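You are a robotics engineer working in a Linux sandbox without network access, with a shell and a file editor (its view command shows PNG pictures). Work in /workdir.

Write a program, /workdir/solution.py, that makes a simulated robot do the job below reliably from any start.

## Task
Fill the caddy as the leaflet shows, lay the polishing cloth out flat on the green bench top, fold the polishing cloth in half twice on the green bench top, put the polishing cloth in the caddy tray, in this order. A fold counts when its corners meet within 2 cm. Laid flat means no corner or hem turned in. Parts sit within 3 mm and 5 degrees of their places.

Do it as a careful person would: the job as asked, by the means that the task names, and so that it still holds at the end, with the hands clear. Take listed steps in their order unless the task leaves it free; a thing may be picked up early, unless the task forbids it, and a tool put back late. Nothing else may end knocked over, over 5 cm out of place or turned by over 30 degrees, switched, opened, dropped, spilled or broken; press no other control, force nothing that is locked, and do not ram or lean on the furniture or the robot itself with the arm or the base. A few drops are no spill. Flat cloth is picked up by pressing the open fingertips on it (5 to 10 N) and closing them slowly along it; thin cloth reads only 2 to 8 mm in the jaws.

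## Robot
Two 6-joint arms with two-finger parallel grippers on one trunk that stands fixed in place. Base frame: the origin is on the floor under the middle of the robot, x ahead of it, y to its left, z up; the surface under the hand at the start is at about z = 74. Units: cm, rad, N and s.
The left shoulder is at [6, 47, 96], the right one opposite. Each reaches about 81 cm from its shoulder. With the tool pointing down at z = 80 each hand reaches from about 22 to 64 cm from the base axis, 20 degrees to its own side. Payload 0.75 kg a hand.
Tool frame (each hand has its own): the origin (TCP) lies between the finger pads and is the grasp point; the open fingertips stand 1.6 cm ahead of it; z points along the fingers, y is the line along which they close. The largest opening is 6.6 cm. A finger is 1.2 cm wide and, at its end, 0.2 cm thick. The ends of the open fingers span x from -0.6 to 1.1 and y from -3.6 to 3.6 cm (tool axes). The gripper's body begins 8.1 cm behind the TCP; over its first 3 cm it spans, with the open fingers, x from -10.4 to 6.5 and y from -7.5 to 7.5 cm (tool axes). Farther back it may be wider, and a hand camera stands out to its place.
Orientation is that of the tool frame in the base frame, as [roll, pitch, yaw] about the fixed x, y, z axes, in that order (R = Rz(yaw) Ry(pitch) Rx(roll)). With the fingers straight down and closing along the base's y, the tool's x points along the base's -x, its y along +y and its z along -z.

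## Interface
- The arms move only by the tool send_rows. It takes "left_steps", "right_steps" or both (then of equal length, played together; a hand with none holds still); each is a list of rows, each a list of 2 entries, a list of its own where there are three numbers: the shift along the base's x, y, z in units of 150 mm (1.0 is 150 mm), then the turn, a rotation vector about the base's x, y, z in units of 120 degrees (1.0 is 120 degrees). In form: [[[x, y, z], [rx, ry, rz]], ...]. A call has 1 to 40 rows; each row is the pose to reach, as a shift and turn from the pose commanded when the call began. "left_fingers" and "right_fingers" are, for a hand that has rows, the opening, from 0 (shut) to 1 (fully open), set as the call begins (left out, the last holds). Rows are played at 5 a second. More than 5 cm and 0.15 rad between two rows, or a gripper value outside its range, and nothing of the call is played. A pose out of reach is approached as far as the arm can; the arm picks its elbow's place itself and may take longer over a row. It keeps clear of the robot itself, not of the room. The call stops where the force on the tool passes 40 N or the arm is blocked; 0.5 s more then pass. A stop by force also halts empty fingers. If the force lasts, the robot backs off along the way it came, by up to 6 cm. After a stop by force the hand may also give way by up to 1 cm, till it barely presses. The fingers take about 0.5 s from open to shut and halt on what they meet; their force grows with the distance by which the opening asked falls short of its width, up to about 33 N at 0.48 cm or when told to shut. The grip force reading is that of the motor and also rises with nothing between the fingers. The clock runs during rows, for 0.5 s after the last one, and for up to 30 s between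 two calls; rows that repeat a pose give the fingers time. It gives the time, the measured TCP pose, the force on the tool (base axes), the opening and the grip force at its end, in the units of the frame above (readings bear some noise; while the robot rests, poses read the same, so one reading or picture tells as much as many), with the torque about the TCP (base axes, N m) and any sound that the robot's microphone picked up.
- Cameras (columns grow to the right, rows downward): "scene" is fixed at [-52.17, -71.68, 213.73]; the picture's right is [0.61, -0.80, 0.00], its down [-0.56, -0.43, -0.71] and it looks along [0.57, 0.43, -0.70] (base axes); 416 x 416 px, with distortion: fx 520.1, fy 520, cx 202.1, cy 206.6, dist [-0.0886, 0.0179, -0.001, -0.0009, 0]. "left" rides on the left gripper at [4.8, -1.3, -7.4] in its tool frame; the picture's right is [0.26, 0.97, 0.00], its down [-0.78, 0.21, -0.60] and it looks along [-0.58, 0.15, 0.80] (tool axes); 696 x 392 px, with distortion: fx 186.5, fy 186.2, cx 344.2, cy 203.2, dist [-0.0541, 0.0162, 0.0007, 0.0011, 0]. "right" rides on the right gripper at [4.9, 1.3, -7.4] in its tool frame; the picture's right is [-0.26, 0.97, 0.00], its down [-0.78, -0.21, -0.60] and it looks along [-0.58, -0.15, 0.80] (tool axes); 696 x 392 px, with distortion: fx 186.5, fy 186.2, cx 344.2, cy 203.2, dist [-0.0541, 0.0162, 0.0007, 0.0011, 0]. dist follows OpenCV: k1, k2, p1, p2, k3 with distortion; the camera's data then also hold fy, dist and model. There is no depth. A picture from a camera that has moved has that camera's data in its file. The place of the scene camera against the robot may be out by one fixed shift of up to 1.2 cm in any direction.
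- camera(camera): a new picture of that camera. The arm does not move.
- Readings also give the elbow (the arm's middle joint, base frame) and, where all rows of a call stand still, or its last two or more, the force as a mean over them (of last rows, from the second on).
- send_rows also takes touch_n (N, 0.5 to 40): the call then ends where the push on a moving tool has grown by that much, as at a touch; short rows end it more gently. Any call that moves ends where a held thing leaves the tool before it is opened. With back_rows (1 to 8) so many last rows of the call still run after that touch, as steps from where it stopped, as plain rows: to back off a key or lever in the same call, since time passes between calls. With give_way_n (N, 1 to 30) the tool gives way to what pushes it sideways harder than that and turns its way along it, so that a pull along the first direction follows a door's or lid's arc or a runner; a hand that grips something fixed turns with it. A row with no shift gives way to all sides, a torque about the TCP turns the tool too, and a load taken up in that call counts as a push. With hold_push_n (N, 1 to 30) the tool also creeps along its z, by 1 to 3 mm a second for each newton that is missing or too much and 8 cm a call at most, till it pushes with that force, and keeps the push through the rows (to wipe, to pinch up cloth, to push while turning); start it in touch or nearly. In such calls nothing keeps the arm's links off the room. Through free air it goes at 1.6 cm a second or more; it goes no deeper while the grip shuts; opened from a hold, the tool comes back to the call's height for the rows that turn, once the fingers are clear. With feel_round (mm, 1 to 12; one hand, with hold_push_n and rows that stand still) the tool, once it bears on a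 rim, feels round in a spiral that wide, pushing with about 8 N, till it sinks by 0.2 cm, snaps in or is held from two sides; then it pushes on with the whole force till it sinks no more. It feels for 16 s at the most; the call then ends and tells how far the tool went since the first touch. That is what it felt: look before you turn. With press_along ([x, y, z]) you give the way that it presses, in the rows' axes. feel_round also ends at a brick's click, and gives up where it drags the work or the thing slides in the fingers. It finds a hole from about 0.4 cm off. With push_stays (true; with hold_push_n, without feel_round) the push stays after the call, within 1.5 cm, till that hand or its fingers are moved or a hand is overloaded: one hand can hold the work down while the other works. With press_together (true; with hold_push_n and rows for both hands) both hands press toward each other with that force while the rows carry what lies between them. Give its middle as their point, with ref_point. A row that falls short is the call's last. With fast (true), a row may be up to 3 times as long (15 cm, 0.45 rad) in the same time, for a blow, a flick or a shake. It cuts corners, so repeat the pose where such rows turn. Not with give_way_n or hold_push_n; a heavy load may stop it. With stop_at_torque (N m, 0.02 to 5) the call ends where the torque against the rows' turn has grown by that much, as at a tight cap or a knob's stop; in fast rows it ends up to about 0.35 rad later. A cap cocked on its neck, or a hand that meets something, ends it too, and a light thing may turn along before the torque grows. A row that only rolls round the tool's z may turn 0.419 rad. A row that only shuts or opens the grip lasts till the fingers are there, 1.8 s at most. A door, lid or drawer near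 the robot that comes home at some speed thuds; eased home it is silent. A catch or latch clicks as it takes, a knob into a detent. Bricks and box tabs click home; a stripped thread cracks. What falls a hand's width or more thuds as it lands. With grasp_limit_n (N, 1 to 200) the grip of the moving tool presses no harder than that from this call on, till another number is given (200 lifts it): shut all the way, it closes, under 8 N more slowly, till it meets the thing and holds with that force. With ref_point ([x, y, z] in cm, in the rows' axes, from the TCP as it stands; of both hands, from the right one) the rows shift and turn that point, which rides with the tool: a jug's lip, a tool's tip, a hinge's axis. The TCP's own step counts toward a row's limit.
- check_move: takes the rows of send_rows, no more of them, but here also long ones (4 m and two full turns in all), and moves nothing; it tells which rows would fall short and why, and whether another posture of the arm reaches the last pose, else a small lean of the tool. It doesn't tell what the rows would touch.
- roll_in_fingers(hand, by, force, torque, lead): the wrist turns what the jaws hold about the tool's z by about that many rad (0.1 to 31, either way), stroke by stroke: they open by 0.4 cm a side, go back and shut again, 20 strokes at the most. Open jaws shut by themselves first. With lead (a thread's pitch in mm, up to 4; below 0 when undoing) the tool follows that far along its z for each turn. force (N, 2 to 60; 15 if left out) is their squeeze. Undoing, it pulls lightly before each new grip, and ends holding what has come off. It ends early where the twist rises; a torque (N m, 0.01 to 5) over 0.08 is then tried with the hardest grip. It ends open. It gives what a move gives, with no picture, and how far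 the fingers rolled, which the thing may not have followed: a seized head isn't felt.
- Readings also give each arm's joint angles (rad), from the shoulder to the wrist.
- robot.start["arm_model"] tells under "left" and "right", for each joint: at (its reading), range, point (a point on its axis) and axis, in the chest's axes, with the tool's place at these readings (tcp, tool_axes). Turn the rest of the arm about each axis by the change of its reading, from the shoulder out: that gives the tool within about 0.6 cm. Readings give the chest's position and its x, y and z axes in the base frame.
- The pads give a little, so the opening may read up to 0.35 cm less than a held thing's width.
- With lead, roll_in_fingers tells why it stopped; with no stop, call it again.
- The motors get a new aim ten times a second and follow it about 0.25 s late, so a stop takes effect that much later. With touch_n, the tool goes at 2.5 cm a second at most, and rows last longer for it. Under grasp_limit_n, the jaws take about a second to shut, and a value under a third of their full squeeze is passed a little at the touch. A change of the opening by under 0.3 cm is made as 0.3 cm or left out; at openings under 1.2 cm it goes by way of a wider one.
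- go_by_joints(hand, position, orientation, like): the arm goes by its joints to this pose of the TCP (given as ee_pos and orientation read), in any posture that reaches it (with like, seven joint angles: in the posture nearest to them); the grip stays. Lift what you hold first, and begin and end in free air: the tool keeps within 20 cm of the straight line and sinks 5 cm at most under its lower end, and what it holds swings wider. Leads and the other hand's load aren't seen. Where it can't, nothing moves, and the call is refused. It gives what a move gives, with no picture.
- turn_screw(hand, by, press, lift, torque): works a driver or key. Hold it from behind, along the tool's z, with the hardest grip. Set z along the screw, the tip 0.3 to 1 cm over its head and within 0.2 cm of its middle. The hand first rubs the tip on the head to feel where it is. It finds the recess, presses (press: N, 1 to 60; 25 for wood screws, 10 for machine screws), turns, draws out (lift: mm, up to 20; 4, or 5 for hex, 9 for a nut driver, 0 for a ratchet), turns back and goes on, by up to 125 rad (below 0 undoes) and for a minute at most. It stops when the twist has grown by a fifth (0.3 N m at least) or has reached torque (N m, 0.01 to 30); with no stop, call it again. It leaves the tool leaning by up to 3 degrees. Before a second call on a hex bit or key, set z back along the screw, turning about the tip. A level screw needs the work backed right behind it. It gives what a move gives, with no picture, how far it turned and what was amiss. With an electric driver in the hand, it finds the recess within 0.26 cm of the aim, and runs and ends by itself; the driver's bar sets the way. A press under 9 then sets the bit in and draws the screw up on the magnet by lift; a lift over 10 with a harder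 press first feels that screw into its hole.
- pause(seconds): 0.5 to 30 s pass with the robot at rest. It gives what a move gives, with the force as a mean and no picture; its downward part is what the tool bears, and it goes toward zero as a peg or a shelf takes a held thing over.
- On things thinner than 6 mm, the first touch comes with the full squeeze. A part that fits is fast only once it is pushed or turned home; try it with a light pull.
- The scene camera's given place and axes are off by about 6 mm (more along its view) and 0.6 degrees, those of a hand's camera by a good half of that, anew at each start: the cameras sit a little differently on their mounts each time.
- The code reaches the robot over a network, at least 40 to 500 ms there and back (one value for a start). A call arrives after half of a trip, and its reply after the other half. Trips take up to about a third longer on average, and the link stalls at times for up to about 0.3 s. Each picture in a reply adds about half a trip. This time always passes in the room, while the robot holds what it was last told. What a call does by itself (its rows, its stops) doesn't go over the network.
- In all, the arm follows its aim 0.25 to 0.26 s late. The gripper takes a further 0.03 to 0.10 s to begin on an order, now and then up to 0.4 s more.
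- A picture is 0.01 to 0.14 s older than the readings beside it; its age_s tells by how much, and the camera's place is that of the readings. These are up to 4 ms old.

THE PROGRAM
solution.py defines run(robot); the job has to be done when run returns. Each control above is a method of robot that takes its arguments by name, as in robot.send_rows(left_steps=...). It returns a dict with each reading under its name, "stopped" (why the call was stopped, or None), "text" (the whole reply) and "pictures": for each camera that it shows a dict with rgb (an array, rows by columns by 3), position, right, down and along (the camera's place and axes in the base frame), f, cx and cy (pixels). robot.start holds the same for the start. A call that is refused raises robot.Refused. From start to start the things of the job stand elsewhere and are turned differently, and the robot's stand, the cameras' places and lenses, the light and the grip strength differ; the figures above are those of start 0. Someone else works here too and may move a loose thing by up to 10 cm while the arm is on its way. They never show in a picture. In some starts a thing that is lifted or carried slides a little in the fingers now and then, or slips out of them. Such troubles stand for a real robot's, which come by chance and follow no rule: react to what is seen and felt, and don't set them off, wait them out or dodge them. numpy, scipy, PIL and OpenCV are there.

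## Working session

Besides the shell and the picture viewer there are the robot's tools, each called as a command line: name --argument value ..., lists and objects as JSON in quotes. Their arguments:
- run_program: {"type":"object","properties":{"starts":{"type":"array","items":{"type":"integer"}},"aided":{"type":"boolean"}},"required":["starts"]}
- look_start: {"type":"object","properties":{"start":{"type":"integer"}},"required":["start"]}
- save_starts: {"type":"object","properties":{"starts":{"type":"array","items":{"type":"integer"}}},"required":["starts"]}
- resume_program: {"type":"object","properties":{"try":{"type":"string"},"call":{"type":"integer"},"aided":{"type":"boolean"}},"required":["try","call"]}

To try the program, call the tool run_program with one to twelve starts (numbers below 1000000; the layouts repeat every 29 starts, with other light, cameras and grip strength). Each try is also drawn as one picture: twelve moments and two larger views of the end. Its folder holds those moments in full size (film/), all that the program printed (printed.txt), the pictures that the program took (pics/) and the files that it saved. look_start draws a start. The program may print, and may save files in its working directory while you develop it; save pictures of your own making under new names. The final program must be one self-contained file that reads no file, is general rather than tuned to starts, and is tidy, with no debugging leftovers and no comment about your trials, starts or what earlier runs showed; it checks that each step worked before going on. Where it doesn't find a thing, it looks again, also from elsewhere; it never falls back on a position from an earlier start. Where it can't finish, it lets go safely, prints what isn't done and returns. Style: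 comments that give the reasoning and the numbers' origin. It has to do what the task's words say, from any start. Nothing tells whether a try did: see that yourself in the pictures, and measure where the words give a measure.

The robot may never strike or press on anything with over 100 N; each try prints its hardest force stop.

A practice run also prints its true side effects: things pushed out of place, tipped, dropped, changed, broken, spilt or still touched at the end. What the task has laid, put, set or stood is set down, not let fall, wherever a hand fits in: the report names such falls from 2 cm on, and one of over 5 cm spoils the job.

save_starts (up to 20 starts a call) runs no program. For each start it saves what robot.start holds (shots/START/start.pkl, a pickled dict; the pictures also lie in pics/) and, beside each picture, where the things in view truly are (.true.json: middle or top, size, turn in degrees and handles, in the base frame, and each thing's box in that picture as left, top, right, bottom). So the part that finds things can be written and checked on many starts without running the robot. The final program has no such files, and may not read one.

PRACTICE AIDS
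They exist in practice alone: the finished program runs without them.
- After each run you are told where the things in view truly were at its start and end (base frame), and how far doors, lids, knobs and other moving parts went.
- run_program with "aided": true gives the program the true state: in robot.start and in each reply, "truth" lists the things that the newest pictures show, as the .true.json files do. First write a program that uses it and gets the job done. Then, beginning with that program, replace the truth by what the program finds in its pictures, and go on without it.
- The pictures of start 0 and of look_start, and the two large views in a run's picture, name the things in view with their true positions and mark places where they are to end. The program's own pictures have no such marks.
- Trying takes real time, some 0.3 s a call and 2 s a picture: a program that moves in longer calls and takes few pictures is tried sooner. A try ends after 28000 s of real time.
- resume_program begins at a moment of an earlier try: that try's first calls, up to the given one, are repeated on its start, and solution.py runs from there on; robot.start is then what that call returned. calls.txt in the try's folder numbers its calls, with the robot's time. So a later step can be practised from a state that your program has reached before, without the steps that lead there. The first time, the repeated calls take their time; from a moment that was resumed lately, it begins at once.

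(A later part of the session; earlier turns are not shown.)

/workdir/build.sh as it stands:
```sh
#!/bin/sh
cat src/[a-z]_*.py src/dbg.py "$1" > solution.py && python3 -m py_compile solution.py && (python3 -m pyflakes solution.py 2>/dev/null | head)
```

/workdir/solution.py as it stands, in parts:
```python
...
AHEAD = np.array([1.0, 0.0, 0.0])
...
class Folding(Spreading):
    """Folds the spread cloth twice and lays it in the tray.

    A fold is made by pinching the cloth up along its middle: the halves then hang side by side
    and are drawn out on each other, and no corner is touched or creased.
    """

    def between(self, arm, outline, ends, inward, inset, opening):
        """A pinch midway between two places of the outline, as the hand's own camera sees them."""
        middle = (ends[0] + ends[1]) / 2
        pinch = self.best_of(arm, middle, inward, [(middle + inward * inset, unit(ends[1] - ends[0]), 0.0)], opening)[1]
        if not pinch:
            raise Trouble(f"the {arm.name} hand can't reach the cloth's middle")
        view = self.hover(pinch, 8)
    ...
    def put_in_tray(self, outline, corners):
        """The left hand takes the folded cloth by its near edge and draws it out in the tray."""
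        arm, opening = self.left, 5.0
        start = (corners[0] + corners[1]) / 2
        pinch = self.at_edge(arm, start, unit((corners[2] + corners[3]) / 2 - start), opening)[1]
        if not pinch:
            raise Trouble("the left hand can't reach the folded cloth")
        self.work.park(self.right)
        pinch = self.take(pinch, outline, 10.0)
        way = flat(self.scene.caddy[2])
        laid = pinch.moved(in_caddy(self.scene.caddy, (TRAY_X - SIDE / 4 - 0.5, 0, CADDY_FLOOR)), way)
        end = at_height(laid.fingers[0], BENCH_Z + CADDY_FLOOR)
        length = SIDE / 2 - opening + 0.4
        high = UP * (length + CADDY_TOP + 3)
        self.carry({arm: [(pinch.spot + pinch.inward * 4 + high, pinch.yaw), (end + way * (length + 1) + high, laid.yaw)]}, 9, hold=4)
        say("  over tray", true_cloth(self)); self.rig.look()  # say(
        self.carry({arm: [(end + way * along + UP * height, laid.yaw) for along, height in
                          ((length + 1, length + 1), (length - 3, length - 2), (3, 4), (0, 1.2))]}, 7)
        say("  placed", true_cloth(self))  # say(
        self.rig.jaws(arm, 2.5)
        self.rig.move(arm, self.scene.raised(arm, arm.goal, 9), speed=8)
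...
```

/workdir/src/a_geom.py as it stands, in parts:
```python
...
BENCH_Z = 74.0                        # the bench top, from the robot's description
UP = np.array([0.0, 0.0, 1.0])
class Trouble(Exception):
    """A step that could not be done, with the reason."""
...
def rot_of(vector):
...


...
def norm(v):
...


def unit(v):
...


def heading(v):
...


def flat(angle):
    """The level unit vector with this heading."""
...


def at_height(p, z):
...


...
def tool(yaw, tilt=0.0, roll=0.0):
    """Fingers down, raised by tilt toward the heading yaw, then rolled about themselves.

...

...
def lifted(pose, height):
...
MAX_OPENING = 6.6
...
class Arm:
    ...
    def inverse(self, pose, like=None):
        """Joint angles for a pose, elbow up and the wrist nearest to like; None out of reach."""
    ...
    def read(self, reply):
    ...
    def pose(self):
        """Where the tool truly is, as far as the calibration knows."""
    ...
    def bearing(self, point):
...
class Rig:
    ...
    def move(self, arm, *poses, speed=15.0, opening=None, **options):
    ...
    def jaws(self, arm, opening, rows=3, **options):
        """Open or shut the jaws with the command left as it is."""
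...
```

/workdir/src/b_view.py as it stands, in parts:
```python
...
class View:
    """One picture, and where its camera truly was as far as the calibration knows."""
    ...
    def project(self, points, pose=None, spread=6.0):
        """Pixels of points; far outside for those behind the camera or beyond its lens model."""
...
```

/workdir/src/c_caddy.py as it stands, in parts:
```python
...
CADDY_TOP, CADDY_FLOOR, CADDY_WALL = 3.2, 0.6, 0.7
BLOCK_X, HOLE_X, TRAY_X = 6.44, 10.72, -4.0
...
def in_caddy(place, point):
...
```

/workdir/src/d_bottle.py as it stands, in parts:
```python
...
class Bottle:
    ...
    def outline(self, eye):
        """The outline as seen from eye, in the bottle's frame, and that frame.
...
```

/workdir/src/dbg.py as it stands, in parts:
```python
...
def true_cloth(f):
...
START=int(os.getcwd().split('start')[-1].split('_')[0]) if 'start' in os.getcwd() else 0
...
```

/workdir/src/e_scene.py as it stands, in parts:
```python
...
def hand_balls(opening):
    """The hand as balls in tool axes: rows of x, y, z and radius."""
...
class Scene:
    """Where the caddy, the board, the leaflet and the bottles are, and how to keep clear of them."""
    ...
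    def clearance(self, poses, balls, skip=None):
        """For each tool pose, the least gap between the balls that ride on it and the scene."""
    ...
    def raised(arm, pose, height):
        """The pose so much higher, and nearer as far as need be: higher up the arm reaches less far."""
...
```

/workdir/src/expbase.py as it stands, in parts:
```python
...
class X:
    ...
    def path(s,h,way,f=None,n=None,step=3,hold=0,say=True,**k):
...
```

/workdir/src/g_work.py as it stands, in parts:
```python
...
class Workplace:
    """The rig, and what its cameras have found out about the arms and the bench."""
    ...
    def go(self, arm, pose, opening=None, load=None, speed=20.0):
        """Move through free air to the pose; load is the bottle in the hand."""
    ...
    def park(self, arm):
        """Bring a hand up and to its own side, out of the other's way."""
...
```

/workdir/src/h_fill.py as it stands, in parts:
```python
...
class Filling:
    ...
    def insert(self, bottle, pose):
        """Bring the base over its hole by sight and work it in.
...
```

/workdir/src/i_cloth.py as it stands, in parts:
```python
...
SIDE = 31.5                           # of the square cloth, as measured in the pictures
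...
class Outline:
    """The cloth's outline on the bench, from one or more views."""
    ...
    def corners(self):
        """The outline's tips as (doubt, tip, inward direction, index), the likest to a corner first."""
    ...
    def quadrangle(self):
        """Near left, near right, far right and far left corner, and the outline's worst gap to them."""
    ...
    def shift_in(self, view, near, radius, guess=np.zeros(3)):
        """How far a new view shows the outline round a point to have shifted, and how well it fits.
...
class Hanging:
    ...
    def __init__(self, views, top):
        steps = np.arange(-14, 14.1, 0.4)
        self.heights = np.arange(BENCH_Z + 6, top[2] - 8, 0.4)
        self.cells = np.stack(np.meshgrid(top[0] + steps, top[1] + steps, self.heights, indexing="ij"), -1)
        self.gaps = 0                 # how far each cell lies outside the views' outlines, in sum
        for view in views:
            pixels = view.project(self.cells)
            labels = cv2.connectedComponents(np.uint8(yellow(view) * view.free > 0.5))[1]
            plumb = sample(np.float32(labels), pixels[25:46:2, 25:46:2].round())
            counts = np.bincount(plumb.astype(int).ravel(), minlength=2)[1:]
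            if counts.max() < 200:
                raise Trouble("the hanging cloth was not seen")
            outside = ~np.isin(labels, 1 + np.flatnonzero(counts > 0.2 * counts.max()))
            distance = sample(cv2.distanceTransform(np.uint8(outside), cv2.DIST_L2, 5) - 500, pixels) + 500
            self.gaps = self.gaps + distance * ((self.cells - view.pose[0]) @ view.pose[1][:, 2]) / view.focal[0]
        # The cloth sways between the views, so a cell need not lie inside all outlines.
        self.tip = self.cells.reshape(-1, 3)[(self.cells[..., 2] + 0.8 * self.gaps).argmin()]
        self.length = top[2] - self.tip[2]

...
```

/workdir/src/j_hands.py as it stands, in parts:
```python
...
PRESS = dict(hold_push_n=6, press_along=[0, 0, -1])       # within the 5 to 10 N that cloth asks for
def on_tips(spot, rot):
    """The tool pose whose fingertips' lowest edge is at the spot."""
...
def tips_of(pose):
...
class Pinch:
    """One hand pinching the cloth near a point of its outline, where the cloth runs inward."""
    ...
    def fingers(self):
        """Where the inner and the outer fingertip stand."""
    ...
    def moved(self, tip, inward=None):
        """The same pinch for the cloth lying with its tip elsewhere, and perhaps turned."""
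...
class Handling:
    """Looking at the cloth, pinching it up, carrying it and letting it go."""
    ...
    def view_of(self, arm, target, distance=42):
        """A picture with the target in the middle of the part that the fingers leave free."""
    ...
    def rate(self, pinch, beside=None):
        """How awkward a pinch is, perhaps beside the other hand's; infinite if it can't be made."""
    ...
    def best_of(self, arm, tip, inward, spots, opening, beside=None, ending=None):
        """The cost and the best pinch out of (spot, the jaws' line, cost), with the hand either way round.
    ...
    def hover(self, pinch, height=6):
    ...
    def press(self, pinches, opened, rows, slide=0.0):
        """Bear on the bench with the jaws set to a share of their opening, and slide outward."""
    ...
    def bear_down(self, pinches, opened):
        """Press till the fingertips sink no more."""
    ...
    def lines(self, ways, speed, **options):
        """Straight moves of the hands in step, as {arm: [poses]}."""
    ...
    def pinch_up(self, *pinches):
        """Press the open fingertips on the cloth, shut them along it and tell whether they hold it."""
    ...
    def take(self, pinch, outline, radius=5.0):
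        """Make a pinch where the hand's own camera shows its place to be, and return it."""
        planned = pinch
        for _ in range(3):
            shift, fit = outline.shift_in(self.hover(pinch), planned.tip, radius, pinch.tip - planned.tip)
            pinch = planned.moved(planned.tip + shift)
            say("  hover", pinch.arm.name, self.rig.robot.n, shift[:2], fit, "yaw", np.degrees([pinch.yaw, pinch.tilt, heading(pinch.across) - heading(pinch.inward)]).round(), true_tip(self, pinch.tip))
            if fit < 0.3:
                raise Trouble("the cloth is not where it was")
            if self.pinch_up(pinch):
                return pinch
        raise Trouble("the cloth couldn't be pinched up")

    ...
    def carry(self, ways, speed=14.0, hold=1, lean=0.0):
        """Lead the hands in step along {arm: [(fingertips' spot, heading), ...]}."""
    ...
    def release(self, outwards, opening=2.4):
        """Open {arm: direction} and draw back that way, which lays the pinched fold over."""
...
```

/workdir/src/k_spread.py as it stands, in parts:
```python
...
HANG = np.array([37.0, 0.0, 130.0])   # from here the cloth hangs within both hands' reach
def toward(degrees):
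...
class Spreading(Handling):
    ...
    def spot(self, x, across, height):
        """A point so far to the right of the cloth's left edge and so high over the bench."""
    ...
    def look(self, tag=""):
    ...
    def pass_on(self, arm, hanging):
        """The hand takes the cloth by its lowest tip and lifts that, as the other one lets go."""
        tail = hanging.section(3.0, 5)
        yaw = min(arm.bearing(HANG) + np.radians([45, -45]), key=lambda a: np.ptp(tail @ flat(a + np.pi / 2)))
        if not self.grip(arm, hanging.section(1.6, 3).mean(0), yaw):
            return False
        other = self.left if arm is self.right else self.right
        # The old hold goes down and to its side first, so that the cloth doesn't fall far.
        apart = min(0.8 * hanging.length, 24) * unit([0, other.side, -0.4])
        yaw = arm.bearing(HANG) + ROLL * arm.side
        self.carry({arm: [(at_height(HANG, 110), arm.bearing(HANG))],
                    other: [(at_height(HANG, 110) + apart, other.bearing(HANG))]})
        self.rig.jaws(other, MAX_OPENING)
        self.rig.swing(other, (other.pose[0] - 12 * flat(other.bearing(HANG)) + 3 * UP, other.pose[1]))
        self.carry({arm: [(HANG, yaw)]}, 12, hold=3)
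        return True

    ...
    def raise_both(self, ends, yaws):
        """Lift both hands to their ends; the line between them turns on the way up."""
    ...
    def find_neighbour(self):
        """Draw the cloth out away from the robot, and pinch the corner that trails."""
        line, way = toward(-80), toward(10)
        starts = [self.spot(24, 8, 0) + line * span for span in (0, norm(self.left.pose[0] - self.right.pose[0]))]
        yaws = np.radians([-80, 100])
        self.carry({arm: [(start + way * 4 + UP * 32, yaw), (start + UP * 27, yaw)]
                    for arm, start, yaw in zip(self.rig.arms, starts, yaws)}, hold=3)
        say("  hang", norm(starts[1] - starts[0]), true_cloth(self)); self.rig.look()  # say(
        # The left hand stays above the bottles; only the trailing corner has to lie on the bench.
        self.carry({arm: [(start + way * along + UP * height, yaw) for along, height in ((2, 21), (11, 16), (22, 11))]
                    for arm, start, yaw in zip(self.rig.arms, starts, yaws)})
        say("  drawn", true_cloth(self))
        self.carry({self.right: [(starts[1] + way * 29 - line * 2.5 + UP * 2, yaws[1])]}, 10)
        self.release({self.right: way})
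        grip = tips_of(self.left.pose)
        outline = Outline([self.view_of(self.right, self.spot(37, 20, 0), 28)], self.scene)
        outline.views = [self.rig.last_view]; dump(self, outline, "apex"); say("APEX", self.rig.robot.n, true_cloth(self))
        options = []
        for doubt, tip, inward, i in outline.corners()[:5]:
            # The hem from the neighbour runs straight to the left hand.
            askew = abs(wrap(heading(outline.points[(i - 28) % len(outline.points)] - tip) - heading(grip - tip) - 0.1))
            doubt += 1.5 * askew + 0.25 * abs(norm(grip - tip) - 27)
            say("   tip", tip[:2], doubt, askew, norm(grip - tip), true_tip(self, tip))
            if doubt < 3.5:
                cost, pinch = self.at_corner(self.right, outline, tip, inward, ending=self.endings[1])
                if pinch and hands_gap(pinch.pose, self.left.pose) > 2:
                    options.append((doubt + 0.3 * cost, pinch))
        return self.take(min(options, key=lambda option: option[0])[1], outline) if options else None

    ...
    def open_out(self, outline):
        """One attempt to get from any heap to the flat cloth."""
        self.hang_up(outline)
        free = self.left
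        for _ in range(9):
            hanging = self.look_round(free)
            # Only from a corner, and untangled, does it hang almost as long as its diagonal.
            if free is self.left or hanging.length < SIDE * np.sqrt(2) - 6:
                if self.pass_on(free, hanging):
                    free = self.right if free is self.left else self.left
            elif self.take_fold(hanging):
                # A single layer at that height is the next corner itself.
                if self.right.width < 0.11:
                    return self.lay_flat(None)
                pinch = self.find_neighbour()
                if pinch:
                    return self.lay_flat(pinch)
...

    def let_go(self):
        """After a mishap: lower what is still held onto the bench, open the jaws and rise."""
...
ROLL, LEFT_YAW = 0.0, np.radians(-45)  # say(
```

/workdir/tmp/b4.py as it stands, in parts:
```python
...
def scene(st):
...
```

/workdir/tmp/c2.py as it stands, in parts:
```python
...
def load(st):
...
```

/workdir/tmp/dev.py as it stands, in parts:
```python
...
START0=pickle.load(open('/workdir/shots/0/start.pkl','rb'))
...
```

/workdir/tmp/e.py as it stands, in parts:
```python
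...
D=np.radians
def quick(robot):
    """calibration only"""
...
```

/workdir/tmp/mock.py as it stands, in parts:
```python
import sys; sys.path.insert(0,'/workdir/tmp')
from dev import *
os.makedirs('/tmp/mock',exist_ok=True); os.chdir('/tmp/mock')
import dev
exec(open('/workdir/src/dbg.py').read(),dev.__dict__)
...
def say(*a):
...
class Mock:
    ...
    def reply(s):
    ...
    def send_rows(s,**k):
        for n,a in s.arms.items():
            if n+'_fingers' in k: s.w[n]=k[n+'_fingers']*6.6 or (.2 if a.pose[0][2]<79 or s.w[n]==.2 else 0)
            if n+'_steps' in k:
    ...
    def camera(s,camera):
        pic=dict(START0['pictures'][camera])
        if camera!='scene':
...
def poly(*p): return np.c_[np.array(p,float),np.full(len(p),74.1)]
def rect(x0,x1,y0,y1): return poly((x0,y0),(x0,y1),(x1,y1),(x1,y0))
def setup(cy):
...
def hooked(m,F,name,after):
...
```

```bash
cd /workdir; cat > src/l_fold.py <<'E'


# ---------------------------------------------------------------- folding the cloth

class Folding(Spreading):
    """Folds the spread cloth twice and lays it in the tray.

    A fold is made by pinching the cloth up along its middle: the halves then hang side by side
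    and are drawn out on each other, and no corner is touched or creased.
    """

    def sighted(self, pinch, outline, ends):
        """The pinch, moved to where the hand's own camera shows its side of the cloth to be."""
        if not np.isfinite(self.rate(pinch)):
            raise Trouble(f"the {pinch.arm.name} hand can't reach the cloth's middle")
        view = self.hover(pinch, 8)
        shifts, fits = zip(*(outline.shift_in(view, end, 13.0) for end in ends))
        if min(fits) < 0.5:
            raise Trouble("the cloth is not where it was")
        line = unit(ends[1] - ends[0])
        aside = outline.shift_in(view, pinch.tip, 6.0)[0] @ pinch.inward
        say("  sighted", pinch.arm.name, self.rig.robot.n, shifts[0][:2], shifts[1][:2], aside, fits, pinch.spot, np.degrees(pinch.tilt))
        return pinch.moved(pinch.tip + line * (np.mean(shifts, axis=0) @ line) + pinch.inward * aside)

    def pinch_middle(self, outline, corners, insets, opening, yaws, lean):
        """Both hands pinch the cloth's sides, half its length from the far corners."""
        length = norm(corners - np.roll(corners, 1, 0)).max()
        middles = [far + unit(near - far) * length / 2 for near, far in (corners[[0, 3]], corners[[1, 2]])]
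        line, pinches = unit(middles[1] - middles[0]), []
        for i in (1, 0):
            inward = line * (1 - 2 * i)
            pinch = Pinch(self.rig.arms[i], middles[i], inward, middles[i] + inward * insets[i],
                          heading(line) + yaws[i], opening, lean)
            pinches.insert(0, self.sighted(pinch, outline, corners[[i, 3 - i]]))
            if i and lean:            # out of the way while the left hand comes
                self.rig.move(self.right, (self.right.goal[0] + line * 8, self.right.goal[1]))
        say("  before", true_cloth(self))
        if not self.pinch_up(*pinches):
            raise Trouble("the cloth's sides couldn't be pinched up")
        say("  after", true_cloth(self))
        return pinches

    def lay_halves(self, ends, yaws, way, length, lean=0.0):
        """Draw the hanging halves out, trailing that way, till the fingertips are at the ends."""
        self.carry({arm: [(end + way * along + UP * height, yaw) for along, height in
                          ((length + 3, length - 0.5), (length - 3, length - 3), (3, 4), (0, 0.9))]
                    for arm, end, yaw in zip(self.rig.arms, ends, yaws)}, 8, lean=lean)
        say("  laid", true_cloth(self))
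        self.release({arm: -way for arm in self.rig.arms})

    def fold_once(self, outline, corners, opening=4.5):
        """Lift the cloth by the middles of its side hems, and lay it down turned, as a strip along x."""
        pinches = self.pinch_middle(outline, corners, (1.4, 1.4), opening, (0, 0), 0.0)
        length, span, way = (SIDE - opening) / 2, norm(pinches[1].spot - pinches[0].spot), toward(90)
        ends = [self.spot(29 + along, length + 1.75, 0) for along in (0, span)]
        self.raise_both([end + way * (length + 3) + UP * (length + 4) for end in ends], (0, 0))
        self.lay_halves(ends, (0, 0), way, length)
        self.near = self.spot(43, 9.5, 0)

    def fold_again(self, outline, corners, opening):
        """The same across the strip; the hands lean apart and turn their short sides to each other."""
        pinches = self.pinch_middle(outline, corners, (2.0, 1.4), opening, (np.pi, 0), 0.3)
        length, span = (SIDE - opening) / 2, norm(pinches[1].spot - pinches[0].spot)
        ends, yaws = [self.spot(32.5, 3.75 + across, 0) for across in (0, span)], (np.pi / 2, -np.pi / 2)
        self.carry({p.arm: [(p.spot + UP * 7, p.yaw), (end + AHEAD * (length + 1) + UP * (length + 3), yaw)]
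                    for p, end, yaw in zip(pinches, ends, yaws)}, 8, hold=3, lean=0.5)
        say("  hang", true_cloth(self)); self.rig.look()  # say(
        self.lay_halves(ends, yaws, AHEAD, length, 0.5)
        self.near = self.spot(37, 9.5, 0)

    def put_in_tray(self, outline, corners, opening=5.0):
        """The left hand takes the folded cloth by its near edge and draws it out in the tray."""
        arm = self.left
        start = (corners[0] + corners[1]) / 2
        inward = unit((corners[2] + corners[3]) / 2 - start)
        pinch = self.best_of(arm, start, inward, [(start + inward * (opening / 2 + TRAY_IN), inward, 0)], opening)[1]
        if not pinch:
            raise Trouble("the left hand can't reach the folded cloth")
        self.work.park(self.right)
        pinch = self.take(pinch, outline, 10.0)
        way = flat(self.scene.caddy[2])
        laid = pinch.moved(in_caddy(self.scene.caddy, (TRAY_X - SIDE / 4 - 0.5, 0, CADDY_FLOOR)), way)
        end = at_height(laid.fingers[0], BENCH_Z + CADDY_FLOOR)
        length = SIDE / 2 - opening - TRAY_IN
        high = UP * (length + CADDY_TOP + 4)
        self.carry({arm: [(pinch.spot + pinch.inward * 4 + high, pinch.yaw), (end + way * (length + 1) + high, laid.yaw)]}, 9, hold=4)
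        say("  over tray", true_cloth(self)); self.rig.look()  # say(
        self.carry({arm: [(end + way * along + UP * height, laid.yaw) for along, height in
                          ((length + 1, length + 1), (length - 3, length - 2), (3, 4), (0, 1.2))]}, 7)
        say("  placed", true_cloth(self))  # say(
        self.rig.jaws(arm, 2.5)
        self.rig.move(arm, self.scene.raised(arm, arm.goal, 9), speed=8)
TRAY_IN = -0.4  # say(
E
cat > tmp/mock2.py <<'E'
from mock import *
import mock
class M2(Mock):
    hang=None; fold=.17
    def send_rows(s,**k):
        before=dict(s.w); r=Mock.send_rows(s,**k)
        for n,a in s.arms.items():
            if k.get(n+'_fingers')==0 and s.hang and norm((a.pose[0]-HANG)[:2])<9: s.w[n]=s.fold if a.pose[0][2]>97 and n=='right' else .06
            if k.get(n+'_fingers')==0 and before[n] in(.06,.17): s.w[n]=before[n]
        return s.reply()
    def camera(s,camera):
        if camera=='scene' or not s.hang or abs(s.arms[camera].pose[1][2,2])>.1: return Mock.camera(s,camera)
        pic=dict(START0['pictures'][camera]); a=s.arms[camera]; a.width=s.w[camera]; v=View(pic,a); im=np.zeros((392,696,3),np.uint8); im[:]=(130,150,125)
        L=s.hang[0]; P=HANG+np.array([[0,0,0],[1,1,-L],[6,2,13-L],[-5,-4,13-L],[0,3,13-L],[1,-2,13-L]]); u=v.project(np.linspace(P[:,None],P[None],8).reshape(-1,3),spread=30); u=u[u[:,0]>-9e3]
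        cv2.fillConvexPoly(im,cv2.convexHull(u.astype(np.int32)),(135,100,10)); pic['rgb']=im
        return dict(pictures={camera:pic})
mock.Mock=M2; Mock=M2.__mro__[1]
for cy in map(int,sys.argv[1:]):
    print('=====',cy); m,w,F=setup(cy); e=F.edge
    def apex(ways):
        if list(ways)==[F.right]: m.poly=poly((33,e-20),(45,e-36),(54,e-34),(48,e-3))
    hooked(m,F,'release',apex)
    def nxt(*a):
        if len(m.hang)>1: m.hang=m.hang[1:]
    hooked(m,F,'pass_on',nxt)
    for fold,hang in((.17,[20,35,41,41]),(.06,[30,41])):
        m.fold=fold; m.hang=hang; m.poly=poly((47,cy-42),(40,cy-49),(38,cy-58),(50,cy-63),(56,cy-53),(53,cy-48))
        t=time.time(); O=F.look('x'); F.open_out(O); print('cpu',time.time()-t,m.t)
    m.hang=None; F.release=lambda *a:Handling.release(F,*a)
    m.poly=rect(27,58.5,e,e-31.5); O=F.look('f'); F.fold_once(O,O.quadrangle()[0])
    m.poly=rect(27.5,59,e-1.75,e-17.5); O=F.look('1'); C=O.quadrangle()[0]; F.fold_again(O,C,6)
    m.poly=rect(29.5,45.3,e-1.75,e-17.5); O=F.look('2'); F.put_in_tray(O,O.quadrangle()[0]); print(m.t)
E
cat tmp/dev.py | head -30; cd tmp; python3 mock2.py 14 2>&1 | sed -E 's/T\[\[.*//' | cut -c1-170 | grep -vE "pressed|shut|  up|before|after|laid|undone" | head -90
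```

```text
import sys,pickle,json,glob,os,time
import numpy as np, cv2
from PIL import Image
np.set_printoptions(suppress=True,precision=2,linewidth=220)
for _f in sorted(glob.glob('/workdir/src/[a-z]_*.py')): exec(compile(open(_f).read(),_f,'exec'))
D=np.radians
def say(*a): print(*a)
def loadpic(f):
    d=json.load(open(f[:-4]+'.json')); d['rgb']=np.array(Image.open(f).convert('RGB')); return d
def show(ims,cols,f='/workdir/tmp/v.png'):
    ims=[np.clip(i,0,255).astype(np.uint8) for i in ims]
    H=max(i.shape[0] for i in ims); W=max(i.shape[1] for i in ims); rows=(len(ims)+cols-1)//cols
    G=np.zeros((rows*H,cols*W,3),np.uint8)
    for k,i in enumerate(ims):
        if i.ndim==2: i=np.dstack([i]*3)
        G[k//cols*H:k//cols*H+i.shape[0],k%cols*W:k%cols*W+i.shape[1]]=i
    Image.fromarray(G).save(f)
START0=pickle.load(open('/workdir/shots/0/start.pkl','rb'))
class Run:
    """a logged run: arms, and views with the joint angles taken from the picture's own pose"""
    def __init__(s,d,from_pic=True):
        d=d if '/' in d else '/workdir/runs/'+d
        s.log=pickle.load(open(d+'/log.pkl','rb')); s.arms=[Arm(n,START0) for n in('left','right')]
        for a in s.arms: a.eye=(np.array([4.865,-1.295*a.side,-7.39]),a.eye[1])
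        s.views=[]; F={c:[f for f in sorted(glob.glob(d+f'/pics/*_{c}.png')) if not os.path.basename(f).startswith('000_')] for c in('left','right','scene')}; last=None; s.truth={}
        s.first={c:loadpic(d+f'/pics/000_{c}.png') for c in F if os.path.exists(d+f'/pics/000_{c}.png')}
        for e in s.log:
            for t in e.get('truth') or []: s.truth[t['name']]=t
            if e['call']!='camera':
                if 'left_ee_pos' in e: last=e
/workdir/tmp/mock2.py:6: UserWarning: Gimbal lock detected. Setting third angle to zero since it is not possible to uniquely determine all angles.
<string>:10: UserWarning: Gimbal lock detected. Setting third angle to zero since it is not possible to uniquely determine all angles.
===== 14
LOOK x 4 9.9 1 0.24 [15.56, 19.31, 15.14, 13.03] 1.9 
  hover right 6 [0.0, -0.2] 0.9599999785423279 yaw [44.0, 0.0, 0.0] c1 [2.2, 2.0]
HANG left 18 39.7 50.0 [23.0, 14.0, 80.0] 
  MOCK gap left 0.8 [17.32  9.09 89.94]
  MOCK gap left -0.2 [16.5  11.29 88.32]
  MOCK gap left -1.3 [15.68 13.48 86.69]
  MOCK gap left -1.9 [15.14 14.94 85.61]
  MOCK gap left -2.3 [14.87 15.67 85.07]
  MOCK gap left -2.7 [15.77 15.48 84.68]
  MOCK gap left -3.4 [17.58 15.11 83.91]
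  MOCK gap left -4.2 [19.38 14.74 83.14]
  MOCK gap left -5.0 [21.19 14.37 82.37]
  MOCK gap left -5.4 [22.4  14.12 81.86]
  MOCK gap left -5.0 [23.  14.  81.6]
  MOCK gap left -5.0 [23.  14.  81.6]
  MOCK gap left -5.0 [23.  14.  81.6]
  MOCK gap left -5.0 [23.  14.  81.6]
  MOCK gap left -5.0 [23.  14.  81.6]
  MOCK gap left -5.0 [23.  14.  81.6]
  MOCK gap left -5.0 [23.  14.  81.6]
  MOCK gap left -5.0 [23.  14.  81.6]
  grip left 23 -12.0 [23.0, 14.0, 81.6] [-0.0, -0.0, -0.0] 0 c0 in tool [-5.4, -36.3, 32.4]
  MOCK gap left -5.0 [23.  14.  81.6]
  MOCK gap left -5.0 [23.  14.  81.6]
  MOCK gap left -5.0 [23.  14.  81.6]
  MOCK gap left -5.2 [21.84 14.24 82.1 ]
  MOCK gap left -4.3 [19.51 14.71 83.09]
  MOCK gap left -3.3 [17.19 15.19 84.08]
  MOCK gap left -2.6 [15.64 15.51 84.74]
  MOCK gap left -2.3 [14.87 15.67 85.07]
  MOCK gap left -1.6 [15.55 14.6  86.17]
  MOCK gap left -0.2 [16.91 12.47 88.36]
HANG left 32 62.8 50.0 [23.0, 14.0, 80.0] 
  MOCK gap left 0.8 [17.32  9.09 89.94]
  MOCK gap left -0.2 [16.5  11.29 88.32]
  MOCK gap left -1.3 [15.68 13.48 86.69]
  MOCK gap left -1.9 [15.14 14.94 85.61]
  MOCK gap left -2.3 [14.87 15.67 85.07]
  MOCK gap left -2.7 [15.77 15.48 84.68]
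  MOCK gap left -3.4 [17.58 15.11 83.91]
  MOCK gap left -4.2 [19.38 14.74 83.14]
  MOCK gap left -5.0 [21.19 14.37 82.37]
  MOCK gap left -5.4 [22.4  14.12 81.86]
  MOCK gap left -5.0 [23.  14.  81.6]
  MOCK gap left -5.0 [23.  14.  81.6]
  MOCK gap left -5.0 [23.  14.  81.6]
  MOCK gap left -5.0 [23.  14.  81.6]
  MOCK gap left -5.0 [23.  14.  81.6]
  MOCK gap left -5.0 [23.  14.  81.6]
  MOCK gap left -5.0 [23.  14.  81.6]
  MOCK gap left -5.0 [23.  14.  81.6]
  grip left 37 -12.0 [23.0, 14.0, 81.6] [-0.0, -0.0, -0.0] 0 c0 in tool [-5.4, -36.3, 32.4]
  MOCK gap left -5.0 [23.  14.  81.6]
  MOCK gap left -5.0 [23.  14.  81.6]
  MOCK gap left -5.0 [23.  14.  81.6]
  MOCK gap left -5.2 [21.84 14.24 82.1 ]
  MOCK gap left -4.3 [19.51 14.71 83.09]
  MOCK gap left -3.3 [17.19 15.19 84.08]
  MOCK gap left -2.6 [15.64 15.51 84.74]
  MOCK gap left -2.3 [14.87 15.67 85.07]
  MOCK gap left -1.6 [15.55 14.6  86.17]
  MOCK gap left -0.2 [16.91 12.47 88.36]
HANG left 46 85.9 40.8 [37.8, 0.8, 89.2] 
  grip left 51 -12.0 [37.84, 0.63, 90.8] [-0.0, -0.0, 0.0] 0.06 c0 in tool [13.4, -26.2, 17.8]
  MOCK hands -0.7 [ 36.81  -3.85 127.19]
  MOCK hands -0.7 [ 36.88  -5.48 124.91]
  MOCK hands -0.2 [ 36.95  -7.11 122.64]
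  MOCK hands -0.6 [ 37.03  -8.73 120.36]
  MOCK hands 0.4 [ 37.12 -10.34 118.09]
  MOCK hands -1.4 [ 37.21 -11.94 115.81]
  MOCK hands -1.2 [ 37.3  -13.55 113.54]
  MOCK hands -1.5 [ 37.37 -15.17 111.29]
  MOCK hands -0.1 [ 37.42 -16.83 109.06]
HANG right 62 119.0 40.8 [37.8, 0.8, 89.2] 
  folds [[6.83, 1.77, [35.86, -3.78, 104.8]], [3.31, 0.2, [32.87, -3.13, 104.8]]]
  grip right 67 12.0 [32.87, -3.13, 104.8] [-0.0, -0.0, 0.0] 0.17 c0 in tool [31.4, -27.2, 6.0]
  MOCK hands 0.4 [ 28.28  -8.   109.42]
  MOCK hands -0.4 [ 27.45  -8.46 107.88]
  MOCK hands -0.9 [ 26.47  -8.88 106.27]
  MOCK hands -1.4 [ 25.58  -9.16 104.95]
  MOCK hands -1.7 [ 24.8   -9.33 103.92]
  MOCK hands -2.3 [ 24.27  -9.44 103.23]
  MOCK hands -2.7 [ 24.    -9.5  102.88]
  MOCK hands -2.7 [ 24.    -9.5  102.88]
  MOCK hands -2.7 [ 24.    -9.5  102.88]
  MOCK hands -2.7 [ 24.    -9.5  102.88]
  MOCK hands -2.7 [ 32.9   -3.41 104.88]
```

```bash
cd /workdir; python3 - <<'E'
p='src/i_cloth.py'; s=open(p).read()
s=s.replace("distance * ((self.cells - view.pose[0]) @ view.pose[1][:, 2]) / view.focal[0]","distance * norm((top - view.pose[0])[:2]) / view.focal[0]")
open(p,'w').write(s)
p='tmp/mock.py'; s=open(p).read()
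a=s.index("    def send_rows(s,**k):"); b=s.index("    def camera(s,camera):")
s=s[:a]+'''    def send_rows(s,**k):
        base={}; msgs={}
        for n,a in s.arms.items():
            if n+'_fingers' in k: s.w[n]=k[n+'_fingers']*6.6 or (.2 if a.pose[0][2]<79 or s.w[n]==.2 else 0)
            if n+'_steps' in k: base[n]=a.pose; rows=len(k[n+'_steps']); assert rows<=40
        def warn(key,v,*a):
            if key not in msgs or v<msgs[key][0]: msgs[key]=(round(v,1),*a)
        for i in range(rows):
            for n,(p,R) in base.items():
                a=s.arms[n]; d,r=k[n+'_steps'][i]
                q=a.inverse((p+np.array(d)*15,rot_of(np.array(r)*D(120))@R),a.q)
                if q is None: warn('unreachable '+n,0,p+np.array(d)*15); continue
                if np.abs(q-a.q).max()>.45: warn('jump '+n,-np.abs(q-a.q).max(),a.q,q,a.pose[0])
                if (q<a.limits[:,0]+.03).any() or (q>a.limits[:,1]-.03).any(): warn('limit '+n,0,q)
                a.q=q
                if s.scene:
                    b=hand_balls(s.w[n]); g=s.scene.clearance([a.pose],b[b[:,2]<-3])[0]
                    if g<1: warn('gap '+n,g,a.pose[0])
            b=hand_balls(3); A=[x.pose[0]+b[:,:3]@x.pose[1].T for x in s.arms.values()]; g=(norm(A[0][:,None]-A[1])-b[:,3]-b[:,3:]).min()
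            if g<2: warn('hands',g,a.pose[0])
        for key,v in msgs.items(): print('  MOCK',key,*v)
        s.t+=rows/5+.7; return s.reply()
'''+s[b:]
s=s.replace("from dev import *\nos.makedirs","from dev import *\nimport warnings; warnings.simplefilter('ignore')\nos.makedirs",1)
open(p,'w').write(s)
E
cd tmp; python3 mock2.py 14 2>&1 | sed -E 's/T\[\[.*//; s/c[0-9] in tool.*//' | cut -c1-150 | grep -vE "pressed|shut|  up|before|after|laid|undone" | head -90
```

```text
===== 14
LOOK x 4 9.9 1 0.24 [15.56, 19.31, 15.14, 13.03] 1.9 
  hover right 6 [0.0, -0.2] 0.9599999785423279 yaw [44.0, 0.0, 0.0] c1 [2.2, 2.0]
HANG left 18 39.7 20.8 [37.4, 1.6, 109.2] 
  grip left 23 -12.0 [37.62, 1.02, 110.8] [0.0, 0.0, 0.0] 0.06 
  MOCK hands -2.0 [ 37.29  -9.95 114.03]
  MOCK hands 1.0 [ 37.14 -15.24 105.42]
  MOCK hands 1.8 [ 36.34 -16.66 106.14]
HANG right 34 74.0 34.8 [37.8, 0.8, 95.2] 
  grip right 39 12.0 [38.14, 0.95, 96.8] [-0.0, 0.0, 0.0] 0.06 
  MOCK hands -1.3 [ 37.67   0.85 108.88]
HANG left 50 107.5 40.8 [37.8, 0.8, 89.2] 
  grip left 55 -12.0 [37.89, 0.6, 90.8] [0.0, 0.0, -0.0] 0.06 
  MOCK hands -1.5 [ 37.42 -16.83 109.06]
HANG right 66 140.8 40.8 [37.8, 0.8, 89.2] 
  folds [[6.86, 1.77, [35.86, -3.78, 104.8]], [3.37, 0.2, [32.87, -3.13, 104.8]]]
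  grip right 71 12.0 [32.87, -3.13, 104.8] [-0.0, -0.0, 0.0] 0.17 
  hang 27.43 
  drawn 
  MOCK hands 0.4 [ 53.58 -23.43  92.98]
APEX 80 
   tip [54.03, -35.06] 4.0 1.42 32.89 c2 [0.0, -0.1]
   tip [32.95, -21.04] 1.83 0.15 23.07 c0 [-0.1, -0.0]
   tip [44.97, -37.08] 3.65 0.56 33.72 c1 [-0.0, -0.1]
  MOCK hands -1.4 [ 36.23 -21.5   85.54]
  hover right 82 [0.2, 0.0] 0.949999988079071 yaw [66.0, 0.0, -23.0] c0 [0.1, -0.0]
  MOCK hands 2.0 [ 36.08 -21.62  81.01]
  hang [-45.0, 112.0] 27.67 
cpu 3.8961563110351562 204.40000000000006
LOOK x 101 212.8 1 0.24 [15.61, 19.3, 15.18, 12.92] 1.74 
  hover right 103 [0.0, -0.2] 0.9599999785423279 yaw [46.0, 0.0, 0.0] c1 [2.0, 2.0]
HANG left 115 242.8 30.0 [37.8, 1.2, 100.0] 
  grip left 120 -12.0 [37.64, 0.8, 101.6] [-0.0, 0.0, -0.0] 0.06 
  MOCK hands -1.7 [ 37.3  -14.15 112.75]
HANG right 131 276.7 40.8 [37.8, 0.8, 89.2] 
  folds [[6.86, 1.77, [35.86, -3.78, 104.8]], [3.37, 0.2, [32.87, -3.13, 104.8]]]
  grip right 136 12.0 [32.87, -3.13, 104.8] [-0.0, -0.0, -0.0] 0.06 
cpu 2.025564670562744 304.2000000000001
LOOK f 152 318.2 3 1.02 [31.6, 31.58, 31.6, 31.73] 0.3 
  sighted right 154 [0.0, 0.2] [-0.2, 0.2] 0.2 [0.9599999785423279, 0.9599999785423279] [42.74, -31.2, 74.2] 0.0
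  sighted left 156 [0.0, 0.0] [-0.2, 0.0] 0.0 [0.9800000190734863, 0.9399999976158142] [42.74, -2.35, 74.2] 16.04
  hang [0.0, 0.0] 28.65 
LOOK 1 171 365.3 2 0.52 [31.56, 15.96, 31.51, 15.97] 0.26 
  sighted right 173 [-0.2, 0.2] [0.0, 0.2] 0.2 [0.9300000071525574, 0.9700000286102295] [43.23, -17.2, 74.2] 17.19
  sighted left 176 [0.0, -0.2] [-0.2, -0.2] 0.2 [0.949999988079071, 0.9399999976158142] [43.28, -4.63, 74.2] 25.21
  hang 
  MOCK gap right -0.3 [ 27.16 -16.02  79.64]
  MOCK gap left 1.0 [28.15 -4.65 77.97]
LOOK 2 190 411.6 1 0.26 [16.03, 15.96, 15.87, 16.01] 0.29 
  hover left 193 [0.0, 0.2] 0.9399999976158142 yaw [-90.0, 20.0, -0.0] c0 [-0.0, -7.7]
  over tray 
  placed 
445.1000000000002
```

```bash
cd /workdir; python3 - <<'E'
p='src/k_spread.py'; s=open(p).read()
a=s.index("        # The old hold goes down"); b=s.index("        self.rig.jaws(other, MAX_OPENING)")
s=s[:a]+'''        # The old hold goes round and down to its own side first, so that the cloth doesn't fall far.
        spots = np.linspace(tips_of(arm.pose), at_height(HANG, 110), 4)[1:]
        aparts = min(0.88 * hanging.length, 27) * unit([[0, other.side, up] for up in (0.7, 0.1, -0.4)])
        self.carry({arm: [(spot, arm.bearing(spot)) for spot in spots],
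                    other: [(spot, other.bearing(spot)) for spot in spots + aparts]}, 18)
        yaw = arm.bearing(HANG) + ROLL * arm.side
'''+s[b:]
s=s.replace("self.spot(37, 20, 0), 28)","self.spot(37, 23, 0), 28)")
open(p,'w').write(s)
p='src/l_fold.py'; s=open(p).read()
s=s.replace("self.spot(32.5, 3.75","self.spot(34, 3.75")
open(p,'w').write(s)
E
cat > tmp/e13.py <<'E'
def layers(robot):
    global PRESS,TRAY_IN
    robot.start['pictures']={c:robot.camera(camera=c)['pictures'][c] for c in('left','right')}
    w=Workplace(robot); cal=pickle.load(open('/workdir/runs/016_start431/cal.pkl','rb')) if os.path.exists('/workdir/runs/016_start431/cal.pkl') else CAL
    for a,(o,m) in zip(w.rig.arms,cal[0]): a.offsets,a.mount=np.array(o),np.array(m); a.goal=a.pose
    w.scene=Scene(w.rig.arms,np.array(cal[1])); w.scene.front=24.8; F=Folding(w); R=F.right
    robot.frame=(w.scene.caddy.copy(),np.array([44.3,19,74]),np.eye(3))
    def trial(tag,spot,yaw,opening,force,dip=0):
        PRESS['hold_push_n']=force; inward=flat(yaw+np.pi/2); p=Pinch(R,spot,inward,spot,yaw,opening)
        p.pose=on_tips(p.spot,rot_of(np.cross(p.across,UP)*dip)@p.pose[1])
        say('TRIAL',tag,opening,force,dip,true_cloth(F)); F.hover(p,4); F.pinch_up(p); say('   ',true_cloth(F)); F.rig.look(R)
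        F.lines({R:[lifted(p.pose,.4)]},5,hold=1); F.bear_down([p],0); F.press([p],1.1,5); F.lines({R:[lifted(p.pose,5)]},10); PRESS['hold_push_n']=6
    for opening,force in((4.5,6),(6.0,6),(4.5,10),(4.5,2.5)): trial('open edge',np.array([42,-14.,74.1]),0,opening,force)
    O=F.look('strip'); C=O.quadrangle()[0]
    ends=[(C[0]+C[3])/2,(C[1]+C[2])/2]; m=(ends[0]+ends[1])/2; p=Pinch(R,m,AHEAD,m,0.0,6.0); F.hover(p); F.pinch_up(p); L=(SIDE-6)/2; end=F.spot(32,10,0); yaw=np.pi/2
    F.carry({R:[(p.spot+UP*(L+3),0)]},8,hold=2); say('hang',true_cloth(F)); F.rig.look()
    F.carry({R:[(end+AHEAD*(L+5)+UP*(L+3),yaw)]},8,hold=4); say('hang',true_cloth(F))
    F.carry({R:[(end+AHEAD*a+UP*h,yaw) for a,h in((L+4,L-.5),(L-3,L-3),(3,4),(0,.9))]},8); F.release({R:-AHEAD})
    O=F.look('fold2'); C=O.quadrangle()[0]; s=(C[0]+C[1])/2
    trial('spine top',s+AHEAD*3.5,-np.pi/2,5.5,6); trial('spine wall',s+AHEAD*2.1,-np.pi/2,5.0,6,.07)
    O=F.look('again'); F.put_in_tray(O,O.quadrangle()[0]); F.view_of(F.left,[40,w.scene.caddy[1],74],26); say('END',robot.n,robot.t,true_cloth(F))
def main(robot):
    global ROLL,LEFT_YAW,TRAY_IN
    if START==431: return layers(robot)
    w=quick(robot); F=Folding(w); k=START%12
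    ROLL=[0,np.pi/2,-np.pi/2][k%3]; LEFT_YAW=D([-45,-85][k//3%2])
    O=F.look('heap')
    try: F.open_out(O)
    except Trouble as t: say('TROUBLE',t); F.let_go()
    O=F.look('spread'); C,gap=O.quadrangle()
    if O.area<.9*SIDE**2 or gap>3 or robot.t>330: return
    F.fold_once(O,C); O=F.look('fold1'); F.fold_again(O,O.quadrangle()[0],[4.5,6.0][k//6])
    O=F.look('fold2'); F.put_in_tray(O,O.quadrangle()[0])
    F.view_of(F.left,[40,w.scene.caddy[1],74],26); say('END',robot.n,robot.t,true_cloth(F))
E
python3 - <<'E'
import pickle
c=pickle.load(open('/workdir/runs/016_start431/cal.pkl','rb'))
open('/workdir/tmp/e13.py','a').write("CAL=%r\n"%(([(o.tolist(),m.tolist()) for o,m in c[0]],c[1].tolist()),))
print(c[1])
L=pickle.load(open('/workdir/runs/016_start431/log.pkl','rb'))
for e in L[:30]:
    for t in e.get('truth') or []:
        if 'care caddy' in t['name']: T=t
print(T['centre'],T['yaw'])
E
sed -i 's/for _ in range(9):/for _ in range(7):/' src/k_spread.py
cd tmp; python3 mock2.py 14 19 29 2>&1 | grep -E "MOCK|Error|Trouble|===" | cut -c1-150
```

```text
[4.35347476e+01 1.95883410e+01 9.97652591e-03]
[44.3, 19.0, 75.6] -90.0
===== 14
  MOCK hands -0.4 [ 38.1  -16.95 113.94]
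  MOCK hands 1.4 [ 53.66 -24.56  93.35]
  MOCK hands -1.2 [ 36.08 -22.12  85.6 ]
===== 19
  MOCK hands -0.4 [ 38.1  -16.95 113.94]
  MOCK hands 0.8 [ 52.08 -20.66  93.73]
  MOCK hands 0.8 [ 52.08 -20.66  93.73]
  MOCK hands 0.8 [ 52.08 -20.66  93.73]
  MOCK hands 0.8 [ 52.08 -20.66  93.73]
    raise Trouble("two neighbouring corners were not found")
dev.Trouble: two neighbouring corners were not found
```

```bash
cd /workdir; python3 - <<'E'
p='src/k_spread.py'; s=open(p).read()
s=s.replace("""        grip = tips_of(self.left.pose)
        outline = Outline([self.view_of""","""        self.work.go(self.right, (self.spot(42, 36, 24), tool(0.4)))
        grip = tips_of(self.left.pose)
        outline = Outline([self.view_of""")
open(p,'w').write(s)
p='tmp/mock2.py'; s=open(p).read()
s=s.replace("poly((33,e-20),(45,e-36),(54,e-34),(48,e-3))","poly((31,e-23),(44,e-36),(54,e-34),(47,e-5))")
open(p,'w').write(s)
E
cd tmp; python3 mock2.py 14 19 29 2>&1 | grep -E "MOCK|Error|Trouble|===| tip" | cut -c1-150; cd ..; cat tmp/x.py tmp/e13.py > tmp/e.py; ./build.sh tmp/e.py
```

```text
===== 14
  MOCK hands -0.4 [ 38.1  -16.95 113.94]
   tip [30.93, -24.05] 0.86 0.16 26.3 c0 [-0.1, -0.0]
   tip [54.08, -34.98] 4.0 1.39 32.83 c2 [0.1, 0.0]
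   tip [44.04, -37.08] 4.32 0.73 33.75 c1 [0.0, -0.1]
  MOCK hands -0.5 [ 35.02 -24.27  89.04]
===== 19
  MOCK hands -0.4 [ 38.1  -16.95 113.94]
   tip [30.91, -20.03] 0.8 0.16 26.31 c0 [-0.1, -0.0]
   tip [54.24, -31.0] 4.15 1.39 32.89 c2 [0.2, -0.0]
   tip [44.0, -32.99] 4.34 0.74 33.67 c1 [0.0, 0.0]
  MOCK hands -0.9 [ 34.55 -20.3   85.48]
===== 29
  MOCK hands -0.4 [ 38.1  -16.95 113.94]
   tip [30.91, -20.03] 0.8 0.16 26.31 c0 [-0.1, -0.0]
   tip [54.24, -31.0] 4.15 1.39 32.89 c2 [0.2, -0.0]
   tip [44.0, -32.99] 4.34 0.74 33.67 c1 [0.0, 0.0]
  MOCK hands -0.9 [ 34.55 -20.3   85.48]
```

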